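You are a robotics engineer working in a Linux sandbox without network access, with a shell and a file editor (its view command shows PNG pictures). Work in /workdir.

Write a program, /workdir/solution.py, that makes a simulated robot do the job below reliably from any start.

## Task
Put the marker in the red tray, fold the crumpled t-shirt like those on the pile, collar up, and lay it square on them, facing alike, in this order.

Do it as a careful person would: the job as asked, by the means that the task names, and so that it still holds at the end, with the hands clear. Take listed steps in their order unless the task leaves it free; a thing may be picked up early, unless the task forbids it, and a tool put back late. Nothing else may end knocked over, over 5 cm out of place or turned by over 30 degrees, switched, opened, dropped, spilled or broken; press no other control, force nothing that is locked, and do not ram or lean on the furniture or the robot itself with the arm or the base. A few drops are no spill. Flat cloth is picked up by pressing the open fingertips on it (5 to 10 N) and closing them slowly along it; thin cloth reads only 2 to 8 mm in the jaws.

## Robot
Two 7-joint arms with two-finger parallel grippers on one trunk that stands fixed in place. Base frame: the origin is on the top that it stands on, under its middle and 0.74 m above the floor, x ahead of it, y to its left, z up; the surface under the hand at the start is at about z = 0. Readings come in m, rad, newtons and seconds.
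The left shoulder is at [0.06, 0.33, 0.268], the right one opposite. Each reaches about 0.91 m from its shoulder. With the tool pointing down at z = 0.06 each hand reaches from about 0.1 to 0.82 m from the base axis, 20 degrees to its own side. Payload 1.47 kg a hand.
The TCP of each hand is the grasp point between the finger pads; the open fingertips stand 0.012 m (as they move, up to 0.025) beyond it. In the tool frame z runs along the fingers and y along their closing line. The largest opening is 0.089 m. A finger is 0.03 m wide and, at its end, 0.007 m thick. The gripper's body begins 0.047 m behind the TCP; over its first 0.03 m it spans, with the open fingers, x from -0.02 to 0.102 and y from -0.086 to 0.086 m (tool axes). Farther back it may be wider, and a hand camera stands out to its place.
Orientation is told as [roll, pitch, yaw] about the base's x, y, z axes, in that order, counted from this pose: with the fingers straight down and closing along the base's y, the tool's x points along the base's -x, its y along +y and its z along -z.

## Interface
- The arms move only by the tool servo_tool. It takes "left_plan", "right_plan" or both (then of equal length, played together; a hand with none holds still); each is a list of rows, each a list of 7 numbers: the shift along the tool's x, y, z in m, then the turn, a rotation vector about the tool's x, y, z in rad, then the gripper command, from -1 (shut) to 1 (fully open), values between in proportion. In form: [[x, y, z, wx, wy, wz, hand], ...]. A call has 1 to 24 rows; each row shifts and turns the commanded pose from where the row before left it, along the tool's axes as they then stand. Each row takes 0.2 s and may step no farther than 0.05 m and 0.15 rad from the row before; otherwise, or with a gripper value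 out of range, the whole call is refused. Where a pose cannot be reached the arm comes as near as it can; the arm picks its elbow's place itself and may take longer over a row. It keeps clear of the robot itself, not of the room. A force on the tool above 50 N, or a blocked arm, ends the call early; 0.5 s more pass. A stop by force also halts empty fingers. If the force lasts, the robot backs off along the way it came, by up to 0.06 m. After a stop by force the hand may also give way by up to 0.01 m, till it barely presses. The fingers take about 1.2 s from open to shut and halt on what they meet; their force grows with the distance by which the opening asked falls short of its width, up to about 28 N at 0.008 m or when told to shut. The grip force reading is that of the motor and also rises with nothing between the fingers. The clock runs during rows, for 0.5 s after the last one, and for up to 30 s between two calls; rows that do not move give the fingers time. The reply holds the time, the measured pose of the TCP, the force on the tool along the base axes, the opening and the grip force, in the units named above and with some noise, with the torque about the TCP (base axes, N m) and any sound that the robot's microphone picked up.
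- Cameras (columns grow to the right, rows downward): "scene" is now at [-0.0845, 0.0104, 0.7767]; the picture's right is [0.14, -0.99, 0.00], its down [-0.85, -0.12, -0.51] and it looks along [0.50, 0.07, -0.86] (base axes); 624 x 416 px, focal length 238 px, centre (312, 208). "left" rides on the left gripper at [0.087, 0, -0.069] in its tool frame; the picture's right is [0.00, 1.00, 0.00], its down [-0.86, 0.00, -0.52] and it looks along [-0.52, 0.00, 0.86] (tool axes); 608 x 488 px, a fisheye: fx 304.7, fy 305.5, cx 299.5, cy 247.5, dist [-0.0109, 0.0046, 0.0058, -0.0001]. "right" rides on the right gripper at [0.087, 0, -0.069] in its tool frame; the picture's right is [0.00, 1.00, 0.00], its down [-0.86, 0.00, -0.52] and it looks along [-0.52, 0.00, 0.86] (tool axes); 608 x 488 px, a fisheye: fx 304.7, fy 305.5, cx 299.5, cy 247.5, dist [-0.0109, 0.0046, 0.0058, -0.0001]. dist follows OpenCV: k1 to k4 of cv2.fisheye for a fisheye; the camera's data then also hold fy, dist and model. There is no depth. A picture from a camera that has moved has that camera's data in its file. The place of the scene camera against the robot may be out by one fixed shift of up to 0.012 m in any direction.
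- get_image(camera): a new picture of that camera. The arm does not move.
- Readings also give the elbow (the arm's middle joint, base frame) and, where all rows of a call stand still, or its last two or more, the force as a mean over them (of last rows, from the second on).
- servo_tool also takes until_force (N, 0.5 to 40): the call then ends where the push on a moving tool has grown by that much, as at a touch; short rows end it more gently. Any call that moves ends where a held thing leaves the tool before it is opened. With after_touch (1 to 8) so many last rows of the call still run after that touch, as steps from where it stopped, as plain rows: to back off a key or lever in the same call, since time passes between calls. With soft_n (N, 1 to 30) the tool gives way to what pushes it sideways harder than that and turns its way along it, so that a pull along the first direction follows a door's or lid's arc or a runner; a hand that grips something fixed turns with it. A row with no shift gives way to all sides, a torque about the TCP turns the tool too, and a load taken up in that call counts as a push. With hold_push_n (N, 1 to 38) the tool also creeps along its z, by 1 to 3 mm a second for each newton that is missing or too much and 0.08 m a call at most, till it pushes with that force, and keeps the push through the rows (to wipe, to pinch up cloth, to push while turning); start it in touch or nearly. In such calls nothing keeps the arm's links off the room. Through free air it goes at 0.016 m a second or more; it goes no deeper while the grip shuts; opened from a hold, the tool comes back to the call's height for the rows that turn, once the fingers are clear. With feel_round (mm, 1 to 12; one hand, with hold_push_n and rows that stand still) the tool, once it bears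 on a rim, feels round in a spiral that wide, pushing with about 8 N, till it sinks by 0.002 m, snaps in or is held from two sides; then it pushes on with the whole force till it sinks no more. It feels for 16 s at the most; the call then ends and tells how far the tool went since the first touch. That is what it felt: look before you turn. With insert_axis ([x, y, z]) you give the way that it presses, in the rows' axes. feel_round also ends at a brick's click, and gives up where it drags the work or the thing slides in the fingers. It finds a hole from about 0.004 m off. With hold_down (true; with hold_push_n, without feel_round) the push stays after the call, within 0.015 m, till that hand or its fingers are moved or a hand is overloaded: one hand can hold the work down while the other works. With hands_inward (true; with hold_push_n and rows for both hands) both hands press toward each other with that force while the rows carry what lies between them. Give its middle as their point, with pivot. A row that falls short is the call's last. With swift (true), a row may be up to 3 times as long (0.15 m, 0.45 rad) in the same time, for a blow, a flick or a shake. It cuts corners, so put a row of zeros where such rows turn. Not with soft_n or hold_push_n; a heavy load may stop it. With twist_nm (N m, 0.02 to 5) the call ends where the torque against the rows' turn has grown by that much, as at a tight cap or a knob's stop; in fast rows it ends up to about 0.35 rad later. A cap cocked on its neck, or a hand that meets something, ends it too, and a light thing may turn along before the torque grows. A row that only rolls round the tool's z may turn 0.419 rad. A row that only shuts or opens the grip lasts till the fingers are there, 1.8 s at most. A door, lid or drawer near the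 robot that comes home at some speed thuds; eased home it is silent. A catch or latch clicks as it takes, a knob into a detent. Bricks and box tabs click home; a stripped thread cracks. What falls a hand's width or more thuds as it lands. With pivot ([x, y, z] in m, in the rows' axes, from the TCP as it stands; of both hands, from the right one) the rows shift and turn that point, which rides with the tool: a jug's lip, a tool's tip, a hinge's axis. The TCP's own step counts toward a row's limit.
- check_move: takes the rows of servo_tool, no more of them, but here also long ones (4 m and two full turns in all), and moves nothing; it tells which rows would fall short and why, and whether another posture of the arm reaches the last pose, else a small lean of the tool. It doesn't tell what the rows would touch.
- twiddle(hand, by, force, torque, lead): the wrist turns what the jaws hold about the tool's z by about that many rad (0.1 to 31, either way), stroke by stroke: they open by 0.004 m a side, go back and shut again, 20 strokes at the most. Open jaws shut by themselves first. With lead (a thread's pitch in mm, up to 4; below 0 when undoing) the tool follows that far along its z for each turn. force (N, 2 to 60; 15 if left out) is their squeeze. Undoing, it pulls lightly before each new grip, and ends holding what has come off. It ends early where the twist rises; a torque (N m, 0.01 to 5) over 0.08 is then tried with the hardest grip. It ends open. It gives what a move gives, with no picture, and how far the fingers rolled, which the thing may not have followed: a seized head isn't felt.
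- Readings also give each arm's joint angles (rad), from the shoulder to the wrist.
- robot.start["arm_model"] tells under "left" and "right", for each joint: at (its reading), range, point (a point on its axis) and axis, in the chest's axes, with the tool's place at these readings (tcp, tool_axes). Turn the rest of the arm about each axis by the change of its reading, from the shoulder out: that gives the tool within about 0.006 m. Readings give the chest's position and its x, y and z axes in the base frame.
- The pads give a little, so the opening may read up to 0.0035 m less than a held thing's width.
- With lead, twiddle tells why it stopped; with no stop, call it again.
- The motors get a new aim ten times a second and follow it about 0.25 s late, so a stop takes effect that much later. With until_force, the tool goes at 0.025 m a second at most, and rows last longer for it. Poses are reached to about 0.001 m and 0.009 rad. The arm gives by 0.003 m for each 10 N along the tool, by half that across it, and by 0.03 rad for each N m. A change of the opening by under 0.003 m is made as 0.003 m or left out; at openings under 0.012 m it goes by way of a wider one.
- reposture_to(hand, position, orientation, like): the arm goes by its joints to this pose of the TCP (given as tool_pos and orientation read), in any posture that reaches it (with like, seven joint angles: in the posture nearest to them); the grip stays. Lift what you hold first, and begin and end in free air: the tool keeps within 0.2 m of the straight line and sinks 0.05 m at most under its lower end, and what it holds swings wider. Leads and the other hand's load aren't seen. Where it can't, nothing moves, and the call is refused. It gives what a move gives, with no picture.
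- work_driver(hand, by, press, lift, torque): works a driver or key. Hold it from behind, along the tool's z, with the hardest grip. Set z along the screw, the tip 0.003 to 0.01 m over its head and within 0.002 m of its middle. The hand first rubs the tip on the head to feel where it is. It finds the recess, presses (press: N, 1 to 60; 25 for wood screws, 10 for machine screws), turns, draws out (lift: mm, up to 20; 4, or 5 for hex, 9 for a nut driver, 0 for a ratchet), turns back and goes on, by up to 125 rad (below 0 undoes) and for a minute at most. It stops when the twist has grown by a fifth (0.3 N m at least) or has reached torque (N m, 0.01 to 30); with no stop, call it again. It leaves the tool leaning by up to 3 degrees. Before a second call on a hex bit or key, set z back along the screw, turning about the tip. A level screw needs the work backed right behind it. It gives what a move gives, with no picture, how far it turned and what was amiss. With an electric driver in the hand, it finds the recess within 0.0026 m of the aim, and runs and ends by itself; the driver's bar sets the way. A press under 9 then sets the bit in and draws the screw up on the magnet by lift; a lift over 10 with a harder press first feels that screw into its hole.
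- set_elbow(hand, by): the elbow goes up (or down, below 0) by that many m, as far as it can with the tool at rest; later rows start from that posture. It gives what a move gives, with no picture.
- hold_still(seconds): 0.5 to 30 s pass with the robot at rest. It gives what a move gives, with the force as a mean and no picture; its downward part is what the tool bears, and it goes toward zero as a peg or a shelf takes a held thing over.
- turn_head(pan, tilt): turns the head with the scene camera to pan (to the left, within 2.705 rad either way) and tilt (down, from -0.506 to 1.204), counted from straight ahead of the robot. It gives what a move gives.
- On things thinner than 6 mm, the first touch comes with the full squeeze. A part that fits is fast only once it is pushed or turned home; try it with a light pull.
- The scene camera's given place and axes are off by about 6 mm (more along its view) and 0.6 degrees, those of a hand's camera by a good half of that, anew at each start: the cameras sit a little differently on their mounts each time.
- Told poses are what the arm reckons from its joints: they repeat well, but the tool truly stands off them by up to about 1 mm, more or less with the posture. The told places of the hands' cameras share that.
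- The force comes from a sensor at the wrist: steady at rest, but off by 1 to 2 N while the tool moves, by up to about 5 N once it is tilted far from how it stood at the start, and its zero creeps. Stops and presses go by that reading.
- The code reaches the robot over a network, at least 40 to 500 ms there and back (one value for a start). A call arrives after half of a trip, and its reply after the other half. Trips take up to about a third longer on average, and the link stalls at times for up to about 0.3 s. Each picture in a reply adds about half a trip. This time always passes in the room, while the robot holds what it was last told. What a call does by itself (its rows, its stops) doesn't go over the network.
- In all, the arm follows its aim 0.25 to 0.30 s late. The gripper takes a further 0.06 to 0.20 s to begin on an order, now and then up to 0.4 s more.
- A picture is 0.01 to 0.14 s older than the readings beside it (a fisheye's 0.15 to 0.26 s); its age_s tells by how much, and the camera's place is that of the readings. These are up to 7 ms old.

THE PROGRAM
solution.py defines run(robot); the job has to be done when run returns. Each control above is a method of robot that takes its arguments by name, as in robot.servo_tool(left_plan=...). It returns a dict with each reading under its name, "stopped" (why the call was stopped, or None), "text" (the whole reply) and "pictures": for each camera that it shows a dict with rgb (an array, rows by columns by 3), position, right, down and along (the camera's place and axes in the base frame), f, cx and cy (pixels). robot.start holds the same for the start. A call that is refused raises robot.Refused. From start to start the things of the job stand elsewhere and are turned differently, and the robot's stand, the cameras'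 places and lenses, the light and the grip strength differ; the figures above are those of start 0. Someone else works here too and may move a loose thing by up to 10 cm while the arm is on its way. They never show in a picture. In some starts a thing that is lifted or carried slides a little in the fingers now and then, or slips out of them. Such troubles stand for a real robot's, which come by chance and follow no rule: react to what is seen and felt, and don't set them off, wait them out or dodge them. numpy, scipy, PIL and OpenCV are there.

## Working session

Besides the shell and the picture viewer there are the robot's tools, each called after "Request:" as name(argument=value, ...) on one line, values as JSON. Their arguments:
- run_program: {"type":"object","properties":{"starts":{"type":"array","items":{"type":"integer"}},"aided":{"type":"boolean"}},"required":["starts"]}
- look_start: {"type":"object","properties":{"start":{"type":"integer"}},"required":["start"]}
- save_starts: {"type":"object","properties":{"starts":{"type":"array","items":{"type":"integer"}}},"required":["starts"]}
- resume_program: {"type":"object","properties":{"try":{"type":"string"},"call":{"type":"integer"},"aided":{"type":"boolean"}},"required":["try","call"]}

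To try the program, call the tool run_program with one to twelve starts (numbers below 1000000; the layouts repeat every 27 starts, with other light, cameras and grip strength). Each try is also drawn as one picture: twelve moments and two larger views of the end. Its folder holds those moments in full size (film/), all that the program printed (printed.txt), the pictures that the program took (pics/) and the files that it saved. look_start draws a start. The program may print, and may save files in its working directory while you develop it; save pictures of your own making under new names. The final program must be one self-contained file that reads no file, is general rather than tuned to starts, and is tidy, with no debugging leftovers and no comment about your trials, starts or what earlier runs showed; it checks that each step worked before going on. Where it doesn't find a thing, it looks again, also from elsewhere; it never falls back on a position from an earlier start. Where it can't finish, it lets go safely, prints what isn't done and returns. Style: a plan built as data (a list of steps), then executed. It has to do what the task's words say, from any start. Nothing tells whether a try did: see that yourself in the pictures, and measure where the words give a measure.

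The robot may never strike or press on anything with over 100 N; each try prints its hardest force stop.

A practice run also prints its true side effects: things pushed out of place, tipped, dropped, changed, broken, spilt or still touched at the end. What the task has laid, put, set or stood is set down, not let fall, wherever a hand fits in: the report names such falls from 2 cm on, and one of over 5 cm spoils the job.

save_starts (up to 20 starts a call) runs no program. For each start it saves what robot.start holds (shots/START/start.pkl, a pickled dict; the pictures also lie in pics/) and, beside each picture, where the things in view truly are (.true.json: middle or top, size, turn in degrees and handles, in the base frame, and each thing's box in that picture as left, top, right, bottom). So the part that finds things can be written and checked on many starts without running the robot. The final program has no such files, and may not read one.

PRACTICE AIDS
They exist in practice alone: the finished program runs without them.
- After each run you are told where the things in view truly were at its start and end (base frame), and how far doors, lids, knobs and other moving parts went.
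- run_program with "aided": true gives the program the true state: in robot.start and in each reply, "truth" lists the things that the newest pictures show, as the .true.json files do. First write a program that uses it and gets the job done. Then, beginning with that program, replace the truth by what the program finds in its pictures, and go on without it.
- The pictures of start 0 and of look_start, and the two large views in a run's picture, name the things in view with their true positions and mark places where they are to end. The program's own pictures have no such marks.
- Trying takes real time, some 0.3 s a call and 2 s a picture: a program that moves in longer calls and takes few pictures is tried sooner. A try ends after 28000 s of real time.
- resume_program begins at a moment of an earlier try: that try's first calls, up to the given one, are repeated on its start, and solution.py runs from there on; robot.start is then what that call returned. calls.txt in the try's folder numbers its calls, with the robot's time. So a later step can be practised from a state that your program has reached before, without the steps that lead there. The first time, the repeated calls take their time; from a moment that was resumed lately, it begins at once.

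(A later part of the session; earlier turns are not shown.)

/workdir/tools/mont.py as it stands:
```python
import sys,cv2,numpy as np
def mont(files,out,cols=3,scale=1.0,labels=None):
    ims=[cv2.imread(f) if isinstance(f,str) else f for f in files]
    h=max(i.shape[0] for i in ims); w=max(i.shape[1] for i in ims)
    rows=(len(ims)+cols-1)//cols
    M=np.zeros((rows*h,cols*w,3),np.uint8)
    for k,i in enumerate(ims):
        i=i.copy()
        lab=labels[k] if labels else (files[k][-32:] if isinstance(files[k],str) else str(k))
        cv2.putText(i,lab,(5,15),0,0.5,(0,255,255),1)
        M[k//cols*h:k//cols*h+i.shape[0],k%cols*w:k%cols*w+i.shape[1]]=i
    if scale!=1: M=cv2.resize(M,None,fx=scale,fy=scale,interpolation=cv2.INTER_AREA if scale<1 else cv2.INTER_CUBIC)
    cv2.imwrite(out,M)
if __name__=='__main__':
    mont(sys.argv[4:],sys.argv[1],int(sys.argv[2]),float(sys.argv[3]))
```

```bash
cd /workdir && cat src/b_see.py; cat tools/lg.sh tools/o.py tools/m.py tools/build.py dev/hook.py
```

```text
# ---------------------------------------------------------------- seeing

CELL = 0.002
GRID_X = np.arange(-0.10, 0.76, CELL)
GRID_Y = np.arange(-0.50, 0.92, CELL)
GRID = np.stack(np.meshgrid(GRID_X, GRID_Y, indexing="ij"), axis=-1)
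MAST = (GRID[..., 0] < 0.07) & (np.abs(GRID[..., 1]) < 0.25)


def project(picture, points):
    """Pixel (column, row) of points in the base frame."""
    d = points - picture["position"]
    x, y, z = d @ picture["right"], d @ picture["down"], d @ picture["along"]
    if picture.get("model") == "fisheye":
        r = np.hypot(x, y) + 1e-9
        t = np.arctan2(r, z)
        scale = t * np.polyval([*picture["dist"][::-1], 1.0], t * t) / r
    else:
        scale = 1.0 / np.maximum(z, 1e-6)
    return (picture["cx"] + picture["f"] * scale * x,
            picture["cy"] + picture.get("fy", picture["f"]) * scale * y)


def disc(radius):
    n = 2 * int(round(radius / CELL)) + 1
    return cv2.getStructuringElement(cv2.MORPH_ELLIPSE, (n, n))


def morph(mask, operation, radius):
    return cv2.morphologyEx(mask.astype(np.uint8), operation, disc(radius)) > 0


def blobs(mask, least_area):
    """Connected parts of a mask, the largest first."""
    count, labels, stats, _ = cv2.connectedComponentsWithStats(mask.astype(np.uint8))
    order = sorted(range(1, count), key=lambda i: -stats[i, cv2.CC_STAT_AREA])
    return [labels == i for i in order if stats[i, cv2.CC_STAT_AREA] * CELL ** 2 >= least_area]


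def sample(image, points):
    """Values of a map of the table at (x, y) points."""
    cells = (np.asarray(points) - GRID[0, 0]) / CELL
    return ndimage.map_coordinates(image, np.moveaxis(cells, -1, 0), output=float, order=1, mode="nearest")


def outline(mask):
    """The outer boundary of a mask's largest part, as (x, y) points."""
    found = cv2.findContours(mask.astype(np.uint8), cv2.RETR_EXTERNAL, cv2.CHAIN_APPROX_NONE)[0]
    return max(found, key=cv2.contourArea)[:, 0, ::-1] * CELL + GRID[0, 0]


def long_axis(points):
    """Middle, heading, length and width of an elongated patch of points."""
    middle = points.mean(axis=0)
    spread, axes = np.linalg.eigh(np.cov((points - middle).T))
    return middle, heading_of(axes[:, 1]), *np.sqrt(12 * spread[::-1])


class Box:
    """A rectangle on the table; its length lies along `heading`."""

    def __init__(self, middle, heading, length=0.0, width=0.0):
        self.middle, self.heading = np.array(middle, float), heading
        self.length, self.width = length, width
        self.along, self.across = unit(heading), unit(heading + 90)

    @classmethod
    def between(cls, start, toward):
        """A frame at one place that heads toward another."""
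        return cls(start, heading_of(np.subtract(toward, start)))

    @classmethod
    def around(cls, points, near=0.0):
        """The smallest box round the points, with its length within 45 degrees of `near`."""
        angle = cv2.minAreaRect((points * 1000).astype(np.float32))[2]
        frame = cls((0, 0), nearest_turn(angle, near, 90))
        local = frame.local(points)
        low, high = local.min(axis=0), local.max(axis=0)
        return cls(frame.at(*(low + high) / 2), frame.heading, *(high - low))

    def at(self, along, across):
        return self.middle + along * self.along + across * self.across

    def local(self, points):
        return (np.asarray(points) - self.middle) @ np.array([self.along, self.across]).T

    def covers(self, points, margin=0.0):
        return np.all(np.abs(self.local(points)) <= np.array([self.length, self.width]) / 2 + margin, axis=-1)


class View:
    """A picture redrawn as a map of the level plane at `height`, with the table's colour taken out."""

    def __init__(self, picture, height=0.0):
        self.picture, self.height = picture, height
        rgb = np.asarray(picture["rgb"], np.float32)
        column, row = project(picture, np.dstack([GRID, np.full(GRID.shape[:2], height)]))
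        self.seen = (column > 1) & (column < rgb.shape[1] - 2) & (row > 1) & (row < rgb.shape[0] - 2)
        if picture.get("model") == "fisheye":
            self.seen &= (np.hypot(column - picture["cx"], row - picture["cy"]) < 325) & (row < 420)
        flat = cv2.remap(rgb, column.astype(np.float32), row.astype(np.float32), cv2.INTER_LINEAR)
        self.rgb = cv2.GaussianBlur(flat, (0, 0), 0.6) / self.white(rgb) + 1e-3
        red, green, blue = np.moveaxis(self.rgb, -1, 0)
        self.grey = self.rgb.mean(axis=-1)
        fingers = (self.grey < 0.3) & (blue < 1.2 * red) & (red < 1.4 * green) & (row > 240)
        self.seen &= ~morph(morph(fingers, cv2.MORPH_OPEN, 0.004), cv2.MORPH_DILATE, 0.006)
        self.blue = self.seen & (blue > 1.33 * red) & (blue > 1.15 * green) & (blue > 0.08)
        self.red = self.seen & (red > 1.7 * green) & (red > 1.7 * blue) & (green < 1.25 * blue) & (red > 0.2)
        warm = self.seen & (red > 1.35 * blue) & (green > 1.15 * blue) & (red > 0.3)
        self.yellow = warm & (green > 0.74 * red) & (green > 1.6 * blue)
        self.orange = warm & (green < 0.78 * red) & ~self.red

    @staticmethod
    def white(rgb):
        """The colour of the bright, nearly grey things in a picture: the table and the arms."""
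        pixels = rgb[::4, ::4].reshape(-1, 3)
        pixels = pixels[(pixels.min(axis=1) > 0.72 * pixels.max(axis=1)) & (pixels.min(axis=1) > 40)]
        if len(pixels) < 100:
            return np.full(3, 180.0, np.float32)
        light = pixels.sum(axis=1)
        return np.median(pixels[light >= np.percentile(light, 60)], axis=0)

    def cloth(self, edge):
        """Where cloth lies this side of the table's far edge, print included."""
        mask = morph(self.blue & (GRID[..., 0] < edge) & ~MAST, cv2.MORPH_OPEN, CELL)
        printed = morph(mask, cv2.MORPH_CLOSE, 0.02) & morph(self.orange, cv2.MORPH_DILATE, 0.07)
        return ndimage.binary_fill_holes(mask | printed)


def find_table_edge(view):
    """The x of the table's far edge: the farthest straight step from a bright top down to the floor."""
    neutral = view.rgb.min(axis=-1)
    step = np.zeros_like(neutral)
    step[3:-3] = neutral[:-6] - neutral[6:]
    bright = np.roll(neutral, 3, axis=0) > 0.6
    usable = morph(view.seen, cv2.MORPH_ERODE, 0.01) & (np.abs(GRID[..., 1] - 0.2) < 0.5)
    votes = (np.clip(step, 0, 0.3) * (bright & usable)).sum(axis=1) * (GRID_X > 0.3)
    votes = ndimage.uniform_filter1d(votes, 3)
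    if votes.max() * CELL < 0.03:
        return None
    peak = np.flatnonzero(votes > 0.6 * votes.max())[-1]
    near = slice(peak - 8, peak + 4)
    return float(np.average(GRID_X[near], weights=votes[near] ** 2))


MARKER_LENGTH, MARKER_RADIUS, MARKER_CAP = 0.13, 0.01, 0.038


def find_marker(picture):
    """The marker as a Box: its yellow cap, and the way in which a barrel leads off from that."""
    view = View(picture, MARKER_RADIUS)
    for cap in blobs(morph(view.yellow, cv2.MORPH_OPEN, CELL), 2.5e-4):
        middle, axis, length, width = long_axis(GRID[cap])
        if not (length < 0.06 and 0.012 < width < 0.035):
            continue
        light = np.minimum(view.rgb[..., 2], 1.3)
        best = None
        for heading in np.concatenate([axis + np.arange(-30, 31), axis + np.arange(150, 211)]):
            frame = Box(middle, heading)
            along, across = np.meshgrid(np.arange(0.026, 0.104, 0.003), np.arange(-0.015, 0.0151, 0.0015))
            strip = sample(light, frame.at(along[..., None], across[..., None]))
            slope = np.median(np.diff(strip, axis=0), axis=1)
            barrel = np.percentile(strip[7:14], 20)
            score = np.abs(slope).sum() * min(barrel, 0.7) ** 2
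            if best is None or score > best[0]:
                best = score, frame
        frame = best[1]
        return Box(frame.at((MARKER_LENGTH - MARKER_CAP) / 2, 0), frame.heading, MARKER_LENGTH, 2 * MARKER_RADIUS)
    return None


def cloth_round(picture, marker):
    """Whether there is cloth where the fingers would stand beside the marker."""
    view = View(picture)
    return view.blue[Box(marker.middle, marker.heading, 0.04, 0.07).covers(GRID)].mean() > 0.05


TRAY_RIM = 0.025


def find_tray(picture):
    view = View(picture, 0.8 * TRAY_RIM)
    for part in blobs(morph(view.red, cv2.MORPH_CLOSE, 0.006), 0.008):
        if (morph(part, cv2.MORPH_DILATE, 0.004) & ~view.seen).any():
            continue
        points = cv2.convexHull(GRID[part].astype(np.float32))[:, 0]
        return Box.around(points, long_axis(GRID[part])[1])
    return None


def find_prints(view):
    """Each chest print as a Box at its orange bar, heading from the collar toward the hem."""
    prints = []
    letters = view.seen & (view.rgb.min(axis=-1) > 0.45) & ~view.orange
    letters &= morph(view.blue, cv2.MORPH_CLOSE, 0.014)
    for bar in blobs(morph(view.orange & morph(view.blue, cv2.MORPH_CLOSE, 0.02), cv2.MORPH_CLOSE, 0.004), 4e-4):
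        middle, axis, length, width = long_axis(GRID[bar])
        if length < 0.07 or width > 0.03:
            continue
        sides = [Box(middle + 0.03 * unit(axis + turn), axis + turn, 0.04, length) for turn in (90, -90)]
        collar_side = max(sides, key=lambda side: (letters & side.covers(GRID)).sum())
        prints.append(Box(middle, nearest_turn(collar_side.heading + 180, 0), width, length))
    return prints


PILE_HEIGHT = 0.04


def find_pile(picture, edge, near=None, height=PILE_HEIGHT):
    """The pile as a Box heading from its collar toward its fold."""
    view = View(picture, height - 0.008)
    cloth = view.cloth(edge)
    for core in blobs(morph(cloth, cv2.MORPH_OPEN, 0.05), 0.07):
        marks = [mark for mark in find_prints(View(picture, height)) if sample(core, [mark.middle])[0] > 0.5]
        if not marks or near is not None and not sample(core, [near])[0] > 0.5:
            continue
        rough = Box.around(GRID[core], marks[0].heading)
        if core.sum() * CELL ** 2 < 0.85 * rough.length * rough.width:
            continue
        local = rough.local(GRID[cloth & rough.covers(GRID, 0.035)])
        ends = np.percentile(local[np.abs(local[:, 1]) < rough.width / 2 - 0.02, 0], [0.1, 99.7])
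        middle = rough.at(ends.mean(), 0)
        pile = Box(middle, rough.heading, ends[1] - ends[0], rough.width)
        if not (pile.covers(GRID, 0.005) & ~view.seen).any():
            return pile
    return None


def find_heap(picture, edge, pile):
    """The crumpled shirt: its mask and the print on it."""
    view = View(picture, 0.012)
    parts = blobs(view.cloth(edge) & ~pile.covers(GRID, 0.02), 0.02)
    marks = [mark for mark in find_prints(view) if parts and sample(parts[0], [mark.middle])[0] > 0.5]
    return (parts[0], marks[0]) if marks else None


def sleeve_grip(heap, mark, from_tip):
    """On the heap, the sleeve leads off sideways from the print. Gives a spot just inside its upper edge,
    the heading from there toward the hem, and the heading from the print toward the sleeve."""
    border = outline(heap)
    sideways = mark.local(border)[:, 1]
    out = mark.across * np.sign(sideways.max() + sideways.min())
    tip = border[np.argmax(border @ (out - 0.5 * mark.along))]
    ring = border[np.abs(np.linalg.norm(border - tip, axis=1) - from_tip) < CELL]
    on_edge = ring[np.argmin(ring @ mark.along)]
    heading = heading_of(tip - on_edge)
    inward = max((1, -1), key=lambda turn: unit(heading + 90 * turn) @ mark.along)
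    return on_edge + 0.022 * unit(heading + 90 * inward), heading + 68 * inward, heading_of(out)


def corner_grip(cloth, toward, inset=0.028):
    """A spot just inside the corner of a mask that lies farthest along `toward`, and the way it points."""
    points = GRID[cloth]
    reach = points @ toward
    tip = points[reach > reach.max() - 0.006].mean(axis=0)
    heading = heading_of(tip - points[np.linalg.norm(points - tip, axis=1) < 0.06].mean(axis=0))
    return tip - inset * unit(heading), heading


# Half of a flat t-shirt's outline, from the neck to the hem: (down from the collar, out from the middle).
CUT = np.array([(0.022, 0.0), (0.016, 0.045), (0.0, 0.077), (0.012, 0.090), (0.048, 0.215), (0.138, 0.383),
                (0.282, 0.320), (0.265, 0.252), (0.675, 0.242)])
SHIRT_LENGTH, HALF_HEM = CUT[-1]
FAR_HALF = CUT * [1, -1]
NECKLINE = np.vstack([CUT[3:0:-1], FAR_HALF[:5]])


def along_polyline(corners, spacing=0.008):
    return np.concatenate([np.linspace(a, b, max(2, int(np.linalg.norm(b - a) / spacing)), endpoint=False)
                           for a, b in zip(corners, corners[1:])])


class Silhouette:
    """The cloth seen in several pictures, and those parts of its border that lie against the bare table."""

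    def __init__(self, pictures, edge, pile, height=0.004):
        views = [View(picture, height) for picture in pictures]
        nearness = [view.seen / np.linalg.norm(GRID - view.picture["position"][:2], axis=-1).clip(0.01)
                    for view in views]
        best = np.argmax(nearness, axis=0)
        self.cloth = np.choose(best, [view.cloth(edge) for view in views])
        self.known = np.any([view.seen for view in views], axis=0) & (GRID[..., 0] < edge - 0.004) & ~MAST
        if pile is not None:
            self.known &= ~pile.covers(GRID, 0.025)
        self.cloth &= self.known
        bare = self.known & ~self.cloth
        self.depth = CELL * (ndimage.distance_transform_edt(~bare) - ndimage.distance_transform_edt(~self.cloth))

    def fit(self, model, guess, reach=0.1, turn=12):
        """Where an outline given in a Box's own axes lies near that Box, and the share of it that matches."""
        def placed(pose):
            return Box(pose[:2], pose[2]).at(model[:, :1], model[:, 1:])

        def misses(pose):
            points = placed(pose)
            return sample(self.depth, points) * sample(self.known, points)

        worth = self.known * (np.exp(-(self.depth / 0.008) ** 2) - 0.35)
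        shifts = np.mgrid[-reach:reach:0.007, -reach:reach:0.007].reshape(2, -1).T
        best = -np.inf
        for heading in guess.heading + np.arange(-turn, turn + 1, 2.0):
            scores = sample(worth, placed([*guess.middle, heading]) + shifts[:, None]).sum(axis=1)
            if scores.max() > best:
                best, pose = scores.max(), np.array([*guess.middle + shifts[scores.argmax()], heading])
        play = np.array([0.01, 0.01, 2.5])
        pose = optimize.least_squares(misses, pose, loss="soft_l1", f_scale=0.003, x_scale=play,
                                      bounds=(pose - play, pose + play)).x
        visible = sample(self.known, placed(pose)) > 0.9
        match = np.mean(np.abs(misses(pose))[visible] < 0.012) if visible.sum() >= 20 else 0.0
        return Box(pose[:2], pose[2]), match

    def border(self, frame, stations, side):
        """How far from the frame's axis the cloth ends on one side, at each station; NaN where it is not seen."""
        steps = np.arange(0, 0.45, CELL / 2)
        found = []
        for station in stations:
            ray = frame.at(station, side * steps[:, None])
            on_cloth = np.flatnonzero(sample(self.cloth, ray[:-5]) > 0.5)
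            ends_in_view = len(on_cloth) and sample(self.known, ray[[on_cloth[-1] + 4]])[0] > 0.99
            found.append(steps[on_cloth[-1] + 1] if ends_in_view else np.nan)
        return np.array(found)


def straight_line(stations, values):
    """A line through values that may have gaps and strays, as a function; None with too few of them."""
    good = np.isfinite(values)
    if good.sum() < 6:
        return None
    stations, values = stations[good], values[good]
    first, second = np.triu_indices(len(values), 3)
    slope = np.median((values[second] - values[first]) / (stations[second] - stations[first]))
    return np.poly1d([slope, np.median(values - slope * stations)])
#!/bin/bash
# lg.sh run from_call
awk -v n=$2 '/^\[[0-9]+\]/{k=substr($1,2)+0} k>=n' runs/$1/log.txt | sed -E 's/^(STATE [0-9]+ [a-z_]+).*/\1/; s/stopped in row ([0-9]+) \(([a-z]+) hand\): the force on the tool changed.*/TOUCH/; s/servo_tool //; s/^ +/ /; s/, /,/g; s/ q \[[^]]*\]//' | awk '!(/TRUTH/ && $0==p){print} /TRUTH/{p=$0}' | cut -c1-190
import sys; sys.path.insert(0,'tools')
from vis import *
# usage: o.py z res x0 x1 y0 y1 cols files...
z,res=float(sys.argv[1]),float(sys.argv[2]); box=[float(a) for a in sys.argv[3:7]]; cols=int(sys.argv[7]); fs=sys.argv[8:]
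def br(i): return np.clip(255*(i/255.)**0.7,0,255).astype(np.uint8)
mont([br(ortho(load(f),z,res=res,box=box)) for f in fs],'v/m1.png',cols,1,labels=[f[-32:] for f in fs])
import sys,cv2; sys.path.insert(0,'/workdir/tools')
from mont import mont
mont([(255*(cv2.imread(f)[:430]/255.)**0.7).astype('uint8') for f in sys.argv[3:]],'/workdir/v/a.png',int(sys.argv[1]),float(sys.argv[2]),[f[-30:] for f in sys.argv[3:]])
# usage: build.py [final | try call [step]] [extra.py]  -> solution.py
import sys,re,glob
src=''.join(open(f).read() for f in sorted(glob.glob('src/*.py')))
a=sys.argv[1:]; extra=[x for x in a if x.endswith('.py')]; a=[x for x in a if not x.endswith('.py')]
if a==['final']:
    out=re.sub(r'(?m)^ *dbg.*\n','',src); out=re.sub(r'\n{4,}','\n\n\n',out)
else:
    tail='\nSTATE=None\nFIRST_CALL=0\nFIRST_STEP="get_ready"\n'
    if a:
        line=[l for l in open('runs/%s/log.txt'%a[0]) if l.startswith('STATE %s '%a[1])][-1]
        _,n,name,st=line.split(' ',3)
        if len(a)>2: name=a[2]
        tail='\nSTATE=%s\nFIRST_CALL=%s\nFIRST_STEP="%s"\n'%(st.strip(),n,name)
    out=src+open('dev/hook.py').read()+tail+''.join(open(e).read() for e in extra)
open('solution.py','w').write(out)
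compile(out,'s','exec')


# ======== development hooks
import time, json, pickle, base64, traceback, builtins
np.set_printoptions(precision=4, suppress=True, linewidth=200)
def log(*a):
    with open('log.txt', 'a') as f: builtins.print(*a, file=f)
def print(*a):
    log('PRINT', *a); builtins.print(*a)
class Spy:
    def __init__(s, robot):
        s.r = robot; s.start = robot.start; s.Refused = robot.Refused; s.n = FIRST_CALL; s.t0 = time.time()
    def __getattr__(s, name):
        f = getattr(s.r, name)
        def call(**kw):
            r = f(**kw); s.n += 1
            if name == 'get_image':
                c = r['pictures'][kw['camera']]; tag = 'c%03d_%s' % (s.n, kw['camera'])
                cv2.imwrite(tag + '.png', c['rgb'][:, :, ::-1])
                json.dump({k: (v.tolist() if hasattr(v, 'tolist') else v) for k, v in c.items() if k != 'rgb'}, open(tag + '.json', 'w'))
                log('[%d] pic' % s.n, tag, c.get('age_s'))
                for t in r.get('truth', []) or []:
                    if isinstance(t, dict) and 'own_corners' in t: log('      TRUTH', {k: v for k, v in t.items() if k in ('own_corners', 'corners', 'neck', 'top_z')})
            elif 'left_tool_pos' in r:
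                log('[%d] %s rows=%s t=%.1f real=%.0f %s' % (s.n, name, len(kw.get('left_plan') or kw.get('right_plan') or []), r['clock'], time.time() - s.t0, (r['stopped'] or '')[:150]))
                for h in HANDS:
                    if h + '_plan' in kw or kw.get('hand') == h:
                        log('     ', h[0], r[h + '_tool_pos'], np.round(np.degrees(r[h + '_orientation'])).tolist(), 'F', r[h + '_contact_force'], 'w', r[h + '_gripper_width'], 'q', np.round(r[h + '_joint angles'], 2).tolist(), 'E', r[h + '_elbow'][0] if h + '_elbow' in r else '')
            return r
        return call
_note = Hands.note
def note(self, reply):
    before = dict(self.state); out = _note(self, reply)
    for h in HANDS:
        if before[h] is not self.state[h] and not reply['stopped']: log('   SHORT', h, before[h], self.state[h], reply['text'][:300].replace('\n', ' | '))
    return out
Hands.note = note
def plain(v):
    if isinstance(v, Box): return ('Box', v.middle.tolist(), float(v.heading), float(v.length), float(v.width))
    if isinstance(v, np.ndarray): return ('np', v.tolist()) if v.size < 100 else None
    if isinstance(v, dict): return {k: plain(x) for k, x in v.items()}
    if isinstance(v, (np.floating, np.integer, np.bool_)): return float(v)
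    return v if isinstance(v, (int, float, str, type(None))) else None
def unplain(v):
    if isinstance(v, tuple): return Box(*v[1:]) if v[0] == 'Box' else np.array(v[1])
    if isinstance(v, dict): return {k: unplain(x) for k, x in v.items()}
    return v
def dbg(*a): log('PRINT', *a)
def dbg_picture(job, camera): job.hands.picture(camera)
def dbg_state(job, name):
    log('STATE', job.hands.robot.n, name, repr((plain({k: v for k, v in vars(job).items() if k != 'hands'}), plain(job.hands.state))))
def dbg_restore(job, index):
    if STATE:
        vars(job).update(unplain(STATE[0])); job.hands.state = unplain(STATE[1])
    return [s.action.__name__ for s in PLAN].index(FIRST_STEP)
_run = run
def run(robot):
    try: _run(Spy(robot))
    except Exception: print(traceback.format_exc()[-900:])
```

```bash
cd /workdir && sed -n 272,362p src/d_job.py; ls runs | tail -30; nproc
```

```text
        self.check_hold("left", "right")
        self.shirt = Box.between((0.255, right - 0.105), (0.31 - 0.025 * more, left))

    def flap_path(self, side, stations, grips, folds, arc):
        """Waypoints that carry a side's flap over its fold line; `arc` holds shares of the way and of the height."""
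        waypoints = []
        for share, lift in arc:
            waypoint = {}
            for hand in HANDS:
                end = 2 * folds[hand] - grips[hand] + FOLD_ALLOWANCE
                place = self.shirt.at(stations[hand], side * (grips[hand] + share * (end - grips[hand])))
                height = FOLD_FLOORS[hand] * min(1, 0.5 + share) + lift * (grips[hand] - folds[hand])
                waypoint[hand] = At(place, height)
            waypoints.append(waypoint)
        return waypoints

    def fold_near_side(self):
        hands = self.hands
        seen = Silhouette([hands.picture("right")], self.edge, self.pile)
        collar, match = seen.fit(along_polyline(FAR_HALF[:6]), self.shirt, 0.06, 4)
        self.shirt = Box.between(collar.middle, self.shirt.at(SHIRT_LENGTH, 0))
        dbg("near side", self.shirt.middle, self.shirt.heading, match)
        if match < 0.6:
            raise Trouble("the shirt's shoulder does not lie flat")
        stations = {hand: self.shirt.local(hands.tip(hand)[:2])[0] for hand in HANDS}
        grips = {hand: CURTAIN_GRIPS[hand][1] for hand in HANDS}
        folds = {hand: STRIP_WIDTHS[hand] / 2 for hand in HANDS}
        arc = ((0.65, 0.65), (0.93, 0.5), (1.05, 0.27), (1.0, 0.0))
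        hands.move(*self.flap_path(1, stations, grips, folds, arc), speed=0.12)
        self.check_hold("left", "right")
        dbg_picture(self, "right")
        self.let_go({"left": -SWEEP * self.shirt.across})

    # ---- the far side

    def room(self, frame, station):
        """How far out from a frame's axis, on its far side, the fingers still stand on the table."""
        return (self.edge - 0.03 - frame.at(station, 0)[0]) / -frame.across[0]

    def look_at_far_side(self):
        seen = self.silhouette()
        collar, match = seen.fit(along_polyline(NECKLINE), self.shirt, 0.04, 6)
        shirt = Box.between(collar.middle, (self.seam_frame(seen) or self.shirt).at(SHIRT_LENGTH, 0))
        stations = np.arange(0.06, 0.62, 0.015)
        near = straight_line(stations, seen.border(shirt, stations, 1))
        dbg("far side", shirt.middle, shirt.heading, match, near and near([0.1, 0.65]))
        if match < 0.7 or near is None:
            raise Trouble("the shirt does not lie flat")
        self.shirt = shirt
        self.folds = {hand: STRIP_WIDTHS[hand] - near(FAR_GRIPS[hand][0]) for hand in HANDS}
        self.far_parts = {hand: shirt for hand in HANDS}

    def seam_frame(self, seen):
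        """Where the shirt would lie, going by the hem end of its far seam alone; None if that is not seen."""
        ends = seen.border(self.shirt, np.arange(0.54, 0.65, 0.01), -1)
        if np.isfinite(ends).sum() < 4:
            return None
        dbg("seam", np.round(ends, 3))
        return Box(self.shirt.at(0, HALF_HEM - np.nanmedian(ends)), self.shirt.heading)

    def haul_in(self):
        """Where the far side hangs over the edge, bring it on to the table by a pleat down the shirt's middle."""
        hands, shirt = self.hands, self.shirt
        short = {hand: grip - self.room(shirt, station) for hand, (station, grip) in FAR_GRIPS.items()}
        dbg("short", short)
        self.pleated = short["left"] > 0.03 or short["right"] > 0.075
        if not self.pleated:
            return
        hauls = {"left": np.clip(short["left"] + 0.01, 0.08, 0.15), "right": np.clip(short["right"] - 0.025, 0.08, 0.15)}
        hem = [shirt.at(FAR_GRIPS["left"][0], -out) for out in np.arange(0.04, -0.021, -0.005)]
        spots = {"left": self.off_step(hem), "right": shirt.at(0.07, -0.09)}
        self.pinch({hand: (spots[hand], shirt.heading + CAMERA_OUTWARD[hand], shirt.heading + CAMERA_OUTWARD[hand])
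                    for hand in HANDS}, 0.06)
        floors = {hand: hands.tip(hand)[2] for hand in HANDS}
        hands.move(*[{hand: At(spots[hand] + share * hauls[hand] * shirt.across, floors[hand] + lift) for hand in HANDS}
                     for share, lift in ((0.2, 0.035), (0.6, 0.05), (1.0, 0.03))], speed=0.12)
        self.let_go()
        seen = self.silhouette(0.006)
        guess = Box(shirt.at(0, hauls["right"] + 0.02), shirt.heading)
        sleeve, match = seen.fit(along_polyline(FAR_HALF[4:8]), guess, 0.04, 10)
        at_edge = Box(shirt.at(0, HALF_HEM - 0.03 - self.room(shirt, SHIRT_LENGTH)), shirt.heading)
        self.far_parts = {"left": self.seam_frame(seen) or at_edge, "right": sleeve}
        dbg("hauled", hauls, spots, sleeve.middle, sleeve.heading, match)
        if match < 0.6:
            raise Trouble("the far side did not come on to the table")

    def fold_far_side(self):
        hands, parts = self.hands, self.far_parts
        spots = {}
        for hand, (station, grip) in FAR_GRIPS.items():
            part = parts[hand]
013_start6
014_start14
014_start4
015_start14
016_start14
016_start4
017_start14
017_start4
018_start14
018_start4
019_start14
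019_start4
020_start14
020_start6
021_start14
022_start14
023_start100
023_start101
023_start102
023_start103
023_start104
023_start105
023_start106
023_start107
023_start108
023_start109
023_start110
023_start111
024_start34
024_start47
2
```

```bash
cd /workdir && ls runs/024_start34 runs/020_start6 | head -150 | tr '\n' ' '; echo; tools/lg.sh 024_start34 40 | cut -c1-170 | head -170
```

```text
runs/020_start6: c003_left.json c003_left.png c004_right.json c004_right.png c005_left.json c005_left.png c007_left.json c007_left.png c013_right.json c013_right.png c018_left.json c018_left.png c020_right.json c020_right.png c021_left.json c021_left.png c027_scene.json c027_scene.png c029_scene.json c029_scene.png c033_left.json c033_left.png c034_scene.json c034_scene.png c042_scene.json c042_scene.png c046_right.json c046_right.png c048_right.json c048_right.png c051_left.json c051_left.png c052_right.json c052_right.png c060_left.json c060_left.png c061_right.json c061_right.png c067_scene.json c067_scene.png c068_left.json c068_left.png c069_right.json c069_right.png c071_scene.json c071_scene.png c074_left.json c074_left.png c075_right.json c075_right.png c082_scene.json c082_scene.png c084_scene.json c084_scene.png c088_scene.json c088_scene.png c089_left.json c089_left.png c094_right.json c094_right.png c098_scene.json c098_scene.png c099_left.json c099_left.png calls.txt film film.png log.txt pics printed.txt solution.py  runs/024_start34: c003_left.json c003_left.png c004_right.json c004_right.png c006_left.json c006_left.png c008_left.json c008_left.png c009_left.json c009_left.png c015_right.json c015_right.png c020_left.json c020_left.png c022_right.json c022_right.png c023_left.json c023_left.png c029_scene.json c029_scene.png c031_scene.json c031_scene.png c035_left.json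 c035_left.png c036_scene.json c036_scene.png c044_scene.json c044_scene.png c048_right.json c048_right.png c050_right.json c050_right.png c053_left.json c053_left.png c054_right.json c054_right.png c062_left.json c062_left.png c063_right.json c063_right.png c069_scene.json c069_scene.png c070_left.json c070_left.png c071_right.json c071_right.png c073_scene.json c073_scene.png c077_left.json c077_left.png c078_right.json c078_right.png c080_left.json c080_left.png c086_left.json c086_left.png c091_scene.json c091_scene.png c093_scene.json c093_scene.png c095_scene.json c095_scene.png c097_scene.json c097_scene.png c099_scene.json c099_scene.png c104_left.json c104_left.png c110_left.json c110_left.png calls.txt film film.png log.txt pics printed.txt 
[40] rows=17 t=86.7 real=617 
 l [0.5116,0.5074,0.5533] [14.0,5.0,-89.0] F [0.4,-0.3,-0.5] w 0.0039 E 0.129
 r [0.5122,-0.0452,0.5527] [19.0,11.0,-88.0] F [0.4,1.0,-0.8] w 0.0044 E 0.1339
[41] rows=10 t=89.5 real=656 
 l [0.7234,0.6002,0.4214] [30.0,11.0,-87.0] F [-0.1,-1.2,0.0] w 0.0039 E 0.2492
 r [0.723,0.0368,0.4202] [38.0,19.0,-84.0] F [-0.1,2.1,-1.1] w 0.0044 E 0.2409
PRINT tension 1.65
[42] set_elbow rows=0 t=90.7 real=671 
 l [0.724,0.6002,0.4202] [30.0,11.0,-87.0] F [-0.2,-0.7,-0.3] w 0.0039 E 0.2409
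[43] set_elbow rows=0 t=91.8 real=682 
 r [0.7236,0.0363,0.4187] [37.0,19.0,-84.0] F [0.3,2.1,-1.5] w 0.0044 E 0.241
[44] pic c044_scene 0.03
 TRUTH {'corners': [[0.772,-0.008,0.065],[0.748,0.63,0.121],[0.718,0.628,0.001],[0.696,0.025,0.191]],'top_z': 0.414,'own_corners': [[0.736,0.632,0.404],[0.731,0.625,-0.04
[45] rows=17 t=97.1 real=754 
 l [0.3783,0.6164,0.0993] [-0.0,-0.0,-90.0] F [0.5,-0.9,0.0] w 0.0039 E 0.1231
 r [0.3002,0.0648,0.0796] [0.0,0.0,-90.0] F [0.7,1.2,-0.3] w 0.0032 E 0.1419
[46] rows=5 t=99.0 real=782 
 l [0.2128,0.6165,0.1971] [-1.0,-3.0,-90.0] F [-0.5,-0.6,0.3] w 0.0039 E -0.056
 r [0.1514,0.0625,0.2316] [0.0,0.0,-90.0] F [0.3,0.9,-0.6] w 0.0032 E 0.0111
[47] rows=1 t=100.8 real=800 
 l [0.2026,0.6122,0.1594] [-1.0,-2.0,-90.0] F [-0.1,-0.3,0.1] w 0.0039 E -0.058
 r [0.1397,0.0663,0.1891] [0.0,0.0,-90.0] F [0.3,0.5,-0.4] w 0.0032 E 0.0221
STATE 47 fold_near_side
[48] pic c048_right 0.255
 TRUTH {'corners': [[0.56,0.579,0.006],[0.193,0.63,0.122],[0.133,0.006,0.061],[0.627,0.047,0.0]],'top_z': 0.176,'own_corners': [[0.204,0.638,0.132],[0.56,0.579,0.006],[0.
PRINT near side [ 0.2472 -0.049 ] 84.84936430541184 1.0
[49] rows=10 t=104.0 real=841 
 l [0.231,0.6088,0.0765] [0.0,-0.0,-90.0] F [0.1,0.1,0.8] w 0.0039 E 0.0129
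 r [0.2019,0.0613,0.0503] [0.0,0.0,-90.0] F [0.2,0.1,0.1] w 0.0032 E 0.1219
[50] pic c050_right 0.241
 TRUTH {'corners': [[0.56,0.579,0.005],[0.212,0.638,0.049],[0.117,0.0,0.006],[0.627,0.047,0.0]],'top_z': 0.067,'own_corners': [[0.233,0.635,0.05],[0.56,0.579,0.005],[0.62
PRINT ease 0.002853708861637478
PRINT ease 0.002853708861637478
[51] rows=1 t=106.1 real=865 
 l [0.2307,0.6093,0.0765] [0.0,-0.0,-90.0] F [0.0,0.2,0.6] w 0.0499 E 0.0139
 r [0.2018,0.0613,0.0506] [0.0,0.0,-90.0] F [0.3,0.1,-0.1] w 0.0499 E 0.1211
[52] rows=20 t=110.8 real=881 
 l [0.397,0.4398,0.4443] [-0.0,2.0,180.0] F [-0.1,0.0,0.2] w 0.0499 E -0.007
 r [0.3782,-0.0308,0.4442] [-0.0,3.0,180.0] F [0.1,0.3,0.1] w 0.0499 E 0.0651
STATE 52 look_at_far_side
[53] pic c053_left 0.204
 TRUTH {'corners': [[0.56,0.579,0.005],[0.214,0.633,0.041],[0.117,0.0,0.007],[0.627,0.047,0.0]],'top_z': 0.072,'own_corners': [[0.272,0.623,0.047],[0.56,0.579,0.005],[0.6
[54] pic c054_right 0.239
PRINT seam [0.275 0.274 0.273 0.272 0.271 0.268 0.265 0.259 0.256 0.255 0.254]
PRINT far side [ 0.2568 -0.0494] 83.45666151102955 1.0 [0.1395 0.1434]
STATE 54 haul_in
PRINT short {'left': np.float64(-0.02861363236062378),'right': np.float64(0.018182440130122268)}
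STATE 54 fold_far_side
[55] rows=15 t=115.6 real=890 
 l [0.5572,0.5557,0.0696] [-0.0,0.0,-96.0] F [-0.1,0.2,0.4] w 0.0407 E 0.246
 r [0.588,0.0577,0.0693] [0.0,-0.0,83.0] F [-0.1,-0.1,-0.1] w 0.0407 E 0.2741
[56] rows=3 t=118.5 real=908 TOUCH
 l [0.5582,0.5559,0.0265] [-0.0,0.0,-96.0] F [0.0,0.1,2.0] w 0.0412 E 0.266
[57] rows=3 t=121.5 real=942 TOUCH
 r [0.5887,0.0589,0.0271] [-0.0,-0.0,83.0] F [0.3,0.2,1.4] w 0.04 E 0.2821
[58] rows=2 t=124.0 real=987 
 l [0.5586,0.5566,0.0272] [0.0,0.0,-96.0] F [0.1,0.2,3.2] w 0.0023 E 0.2648
 r [0.5883,0.0591,0.0275] [-0.0,-0.0,84.0] F [-0.6,0.2,3.6] w 0.0032 E 0.2818
[59] rows=17 t=128.2 real=1058 
 l [0.3687,0.5772,0.0766] [-0.0,0.0,-96.0] F [0.1,0.1,0.5] w 0.0023 E 0.1101
 r [0.2608,0.0958,0.0505] [0.0,0.0,83.0] F [0.4,0.3,0.0] w 0.0032 E 0.142
PRINT ease 0.13036944911350012
PRINT ease 0.13036944911350012
[60] rows=1 t=130.0 real=1079 
 l [0.369,0.5772,0.0768] [-0.0,0.0,-96.0] F [0.0,0.1,0.0] w 0.0504 E 0.1101
 r [0.2607,0.0956,0.0501] [0.0,0.0,83.0] F [0.2,0.2,0.0] w 0.0504 E 0.142
[61] rows=20 t=134.7 real=1093 
 l [0.3994,0.4396,0.4448] [-0.0,2.0,180.0] F [0.1,0.4,0.1] w 0.0504 E -0.006
 r [0.3796,-0.0298,0.4444] [0.0,3.0,-180.0] F [0.1,0.0,-0.1] w 0.0504 E 0.076
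STATE 61 lift_shoulders
[62] pic c062_left 0.222
 TRUTH {'corners': [[0.473,0.59,0.041],[0.217,0.631,0.041],[0.129,-0.001,0.006],[0.402,-0.033,0.009]],'top_z': 0.072,'own_corners': [[0.275,0.621,0.047],[0.364,0.596,0.05
[63] pic c063_right 0.224
PRINT strip [ 0.2657 -0.0504] 84.06605727668527 [0.2673 0.2799] {'left': array([ 0.3757,-0.0146]),'right': array([0.1662,0.0143])}
[64] rows=15 t=139.3 real=1101 
 l [0.3758,-0.0149,0.0595] [0.0,0.0,174.0] F [0.2,0.1,0.4] w 0.0412 E 0.1521
 r [0.1654,0.0136,0.0598] [0.0,-0.0,174.0] F [0.0,-0.1,0.0] w 0.0412 E 0.0671
[65] rows=3 t=141.8 real=1113 TOUCH
 l [0.3759,-0.0154,0.0285] [-0.0,0.0,174.0] F [0.3,0.3,2.8] w 0.0396 E 0.164
[66] rows=3 t=144.2 real=1132 TOUCH
 r [0.1655,0.0143,0.0289] [-0.0,-0.0,174.0] F [-0.1,0.3,3.0] w 0.0396 E 0.094
[67] rows=2 t=150.5 real=1195 
 l [0.3763,-0.0149,0.0294] [-0.0,1.0,174.0] F [-0.3,0.7,4.5] w 0.0037 E 0.1629
 r [0.1657,0.0152,0.0292] [-0.0,-0.0,174.0] F [0.3,1.5,4.5] w 0.0032 E 0.094
[68] rows=17 t=155.5 real=1243 
 l [0.4315,-0.0418,0.3244] [8.0,-8.0,179.0] F [0.0,-0.2,0.0] w 0.0032 E 0.1409
 r [0.2161,-0.0353,0.3241] [2.0,-8.0,180.0] F [0.1,0.0,-0.3] w 0.0028 E -0.0051
STATE 68 fold_in_half
[69] pic c069_scene 0.05
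 TRUTH {'corners': [[0.455,-0.065,0.02],[0.435,0.266,0.003],[0.172,0.263,0.015],[0.17,-0.057,0.016]],'top_z': 0.326,'own_corners': [[0.239,0.263,0.008],[0.328,0.249,0.012
[70] pic c070_left 0.216
 TRUTH {'corners': [[0.455,-0.064,0.02],[0.435,0.266,0.003],[0.172,0.263,0.015],[0.17,-0.057,0.016]],'top_z': 0.326,'own_corners': [[0.239,0.263,0.008],[0.328,0.249,0.012
[71] pic c071_right 0.241
 TRUTH {'corners': [[0.455,-0.064,0.02],[0.435,0.266,0.003],[0.172,0.263,0.015],[0.17,-0.057,0.016]],'top_z': 0.326,'own_corners': [[0.239,0.263,0.008],[0.328,0.249,0.012
PRINT hem [0.3035 0.2635] 90.56570643417554 1.0
[72] rows=14 t=161.0 real=1300 
 l [0.413,0.2639,0.0586] [16.0,-3.0,180.0] F [0.0,0.1,0.6] w 0.0032 E 0.114
 r [0.1948,0.2558,0.0569] [-16.0,0.0,-179.0] F [0.8,-0.4,-0.5] w 0.0032 E 0.1551
[73] pic c073_scene 0.022
 TRUTH {'corners': [[0.451,-0.03,0.009],[0.436,0.266,0.002],[0.17,0.266,0.014],[0.167,-0.025,0.024]],'top_z': 0.086,'own_corners': [[0.239,0.265,0.008],[0.329,0.25,0.012]
PRINT ease 0.4061141370616869
[74] rows=1 t=162.3 real=1316 
 l [0.412,0.2634,0.0586] [16.0,-3.0,180.0] F [0.1,-0.2,0.8] w 0.0032 E 0.1131
 r [0.1969,0.2552,0.0568] [-16.0,0.0,-179.0] F [0.5,-0.4,-0.5] w 0.0032 E 0.1558
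PRINT ease 0.20243319802392531
[75] rows=1 t=164.1 real=1333 
 l [0.4117,0.2634,0.0586] [16.0,-3.0,180.0] F [0.1,0.2,0.3] w 0.0499 E 0.1131
 r [0.197,0.2554,0.0573] [-16.0,0.0,-179.0] F [0.5,0.0,-0.3] w 0.0504 E 0.1558
[76] rows=18 t=168.4 real=1357 
 l [0.3996,0.4395,0.4455] [0.0,2.0,-180.0] F [0.3,0.0,0.2] w 0.0499 E -0.001
 r [0.3793,-0.0296,0.4431] [-0.0,3.0,-180.0] F [0.1,0.3,0.1] w 0.0504 E 0.072
STATE 76 measure_packet
[77] pic c077_left 0.193
 TRUTH {'corners': [[0.451,-0.03,0.008],[0.433,0.285,0.035],[0.17,0.293,0.023],[0.167,-0.027,0.023]],'top_z': 0.042,'own_corners': [[0.24,0.265,0.007],[0.329,0.251,0.01],
[78] pic c078_right 0.253
PRINT ends [0.155 0.165 0.176 0.18  0.175 0.173 0.171 0.171 0.173 0.174 0.175 0.177 0.18  0.182 0.186 0.19  0.199 0.193 0.185 0.181 0.178 0.176 0.172] [0.169 0.169 0.171 
PRINT packet [0.3079 0.1412] -88.90227661810042 0.3632 0.2749142857142858
PRINT print [0.311  0.0763] -91.32522778040334 0.1626082659709575 [-0.0648 -0.0046]
STATE 78 fetch_pile
[79] rows=5 t=171.1 real=1363 
 l [0.3494,0.6195,0.4447] [-0.0,4.0,180.0] F [-0.1,0.3,0.1] w 0.0888 E 0.0209
[80] pic c080_left 0.192
PRINT pile [0.331  0.6438] 0.516164243221283 0.34459927728291817 0.2744753482070881
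[81] rows=16 t=175.6 real=1369 
 l [0.2707,0.8204,0.0653] [0.0,0.0,90.0] F [0.2,0.4,0.4] w 0.0888 E 0.1922
[82] rows=3 t=178.3 real=1371 
 l [0.2713,0.8196,0.0186] [-0.0,0.0,90.0] F [-0.2,0.2,0.3] w 0.0888 E 0.183
[83] rows=15 t=182.1 real=1377 
 l [0.3451,0.6292,0.0193] [-0.0,0.0,90.0] F [-0.5,1.2,0.6] w 0.0888 E 0.1611
[84] rows=5 t=184.7 real=1382 
 l [0.345,0.6548,0.1643] [-0.0,0.0,90.0] F [0.3,0.4,0.2] w 0.0888 E 0.0819
[85] rows=12 t=187.8 real=1385 
 l [0.4237,0.4772,0.445] [-0.0,4.0,-180.0] F [0.3,0.0,0.2] w 0.0888 E 0.034
[86] pic c086_left 0.212
PRINT pile [0.3989 0.4788] 2.1816413402557373 0.3432397892125538 0.2753241002616925
STATE 86 lift_packet
[87] rows=16 t=192.4 real=1394 
 l [0.4112,-0.0272,0.064] [-0.0,-0.0,-179.0] F [0.0,0.0,0.5] w 0.04 E 0.2159
 r [0.2027,-0.0312,0.0642] [0.0,0.0,-179.0] F [-0.1,0.0,0.2] w 0.0412 E 0.0469
[88] rows=3 t=194.9 real=1417 TOUCH
 l [0.4125,-0.0273,0.0328] [-0.0,-0.0,-179.0] F [-0.6,0.5,3.3] w 0.04 E 0.232
[89] rows=3 t=197.3 real=1442 TOUCH
 r [0.2029,-0.0308,0.0325] [-0.0,0.0,-179.0] F [0.4,-0.3,3.1] w 0.0391 E 0.0769
[90] rows=2 t=199.7 real=1474 
 l [0.4119,-0.0273,0.0335] [0.0,0.0,-179.0] F [-0.3,-0.7,4.6] w 0.0076 E 0.2311
 r [0.2042,-0.0283,0.034] [-0.0,0.0,-179.0] F [0.5,1.0,8.1] w 0.0064 E 0.0769
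[91] pic c091_scene 0.026
 TRUTH {'corners': [[0.449,-0.03,0.001],[0.44,0.272,0.036],[0.174,0.283,0.025],[0.168,-0.034,0.003]],'top_z': 0.043,'own_corners': [[0.243,0.259,0.007],[0.333,0.243,0.01]
[92] rows=14 t=203.6 real=1535 
 l [0.4035,0.2039,0.4342] [6.0,-6.0,-159.0] F [0.3,0.3,-0.6] w 0.0071 E 0.014
 r [0.2063,0.1224,0.4318] [-7.0,2.0,-159.0] F [0.3,0.2,-0.9] w 0.0053 E 0.062
[93] pic c093_scene 0.038
 TRUTH {'corners': [[0.439,0.206,0.363],[0.411,0.278,0.126],[0.163,0.193,0.102],[0.175,0.108,0.371]],'top_z': 0.43,'own_corners': [[0.262,0.127,0.099],[0.335,0.166,0.111]
STATE 93 lay_packet
[94] rows=16 t=207.9 real=1590 
 l [0.1838,0.5803,0.4349] [3.0,-14.0,-88.0] F [-0.6,0.1,-0.3] w 0.0069 E 0.004
 r [0.1933,0.3517,0.4285] [6.0,30.0,-86.0] F [0.6,0.5,-1.5] w 0.0048 E 0.136
[95] pic c095_scene 0.043
 TRUTH {'corners': [[0.217,0.346,0.368],[0.188,0.611,0.395],[0.113,0.584,0.127],[0.117,0.373,0.123]],'top_z': 0.437,'own_corners': [[0.237,0.418,0.109],[0.202,0.481,0.118
[96] rows=17 t=213.2 real=1672 
 l [0.3769,0.5818,0.2262] [0.0,0.0,-88.0] F [0.1,-0.8,-0.1] w 0.0069 E 0.0548
 r [0.3815,0.3601,0.2184] [11.0,20.0,-86.0] F [0.4,0.6,-0.8] w 0.0048 E 0.2049
[97] pic c097_scene 0.043
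 TRUTH {'corners': [[0.407,0.344,0.16],[0.379,0.621,0.194],[0.184,0.62,0.001],[0.172,0.34,0.009]],'top_z': 0.221,'own_corners': [[0.237,0.418,0.041],[0.214,0.491,0.051],[
[98] rows=12 t=216.7 real=1728 
 l [0.5519,0.5886,0.0904] [0.0,0.0,-88.0] F [-0.3,-1.3,0.5] w 0.0069 E 0.2041
 r [0.5491,0.3603,0.0779] [35.0,36.0,-76.0] F [-1.4,1.6,1.6] w 0.0048 E 0.257
[99] pic c099_scene 0.037
 TRUTH {'corners': [[0.569,0.352,0.04],[0.553,0.628,0.058],[0.256,0.639,0.031],[0.262,0.314,0.038]],'top_z': 0.09,'own_corners': [[0.28,0.409,0.047],[0.272,0.49,0.05],[0.
PRINT ease 1.4699295227472844
```

```bash
cd /workdir && python3 tools/m.py 3 0.85 runs/020_start6/c052_right.png runs/020_start6/c061_right.png runs/020_start6/c075_right.png runs/024_start34/c054_right.png runs/024_start34/c063_right.png runs/024_start34/c078_right.png runs/020_start6/c051_left.png runs/020_start6/c060_left.png runs/020_start6/c074_left.png runs/024_start34/c053_left.png runs/024_start34/c062_left.png runs/024_start34/c077_left.png; diff <(sed -n '/^# -* the job/,/^# -* the plan/p' runs/020_start6/solution.py) <(sed -n '/^# -* the job/,/^# -* the plan/p' src/d_job.py) | head -20
```

```text
14,15c14
< STRIP_WIDTHS = {"left": 0.256, "right": 0.278}
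< SWIVEL = 108
---
> STRIP_WIDTHS = {"left": 0.256, "right": 0.270}
17c16,17
< GYRATION = 0.125
---
> FOLD_GRIP = 0.012
> LAY_CREEP = 0.012
22a23,24
> MARKER_VIEWS = [SURVEYS[0]["left"], At((0.38, 0.12), 0.42, 180, WIDE_OPEN), SURVEYS[1]["left"], SURVEYS[2]["left"],
>                 At((0.32, -0.12), 0.40, 170)]
32c34,36
<         self.edge = self.pile = self.pile_print = self.tray = self.shirt = None
---
>         self.edge = self.tray = self.pile = self.pile_home = None
>         self.shirt = self.folds = self.far_parts = self.pleated = None
>         self.span = self.skew = self.hem = self.packet = self.from_print = self.hold = None
46c50
```

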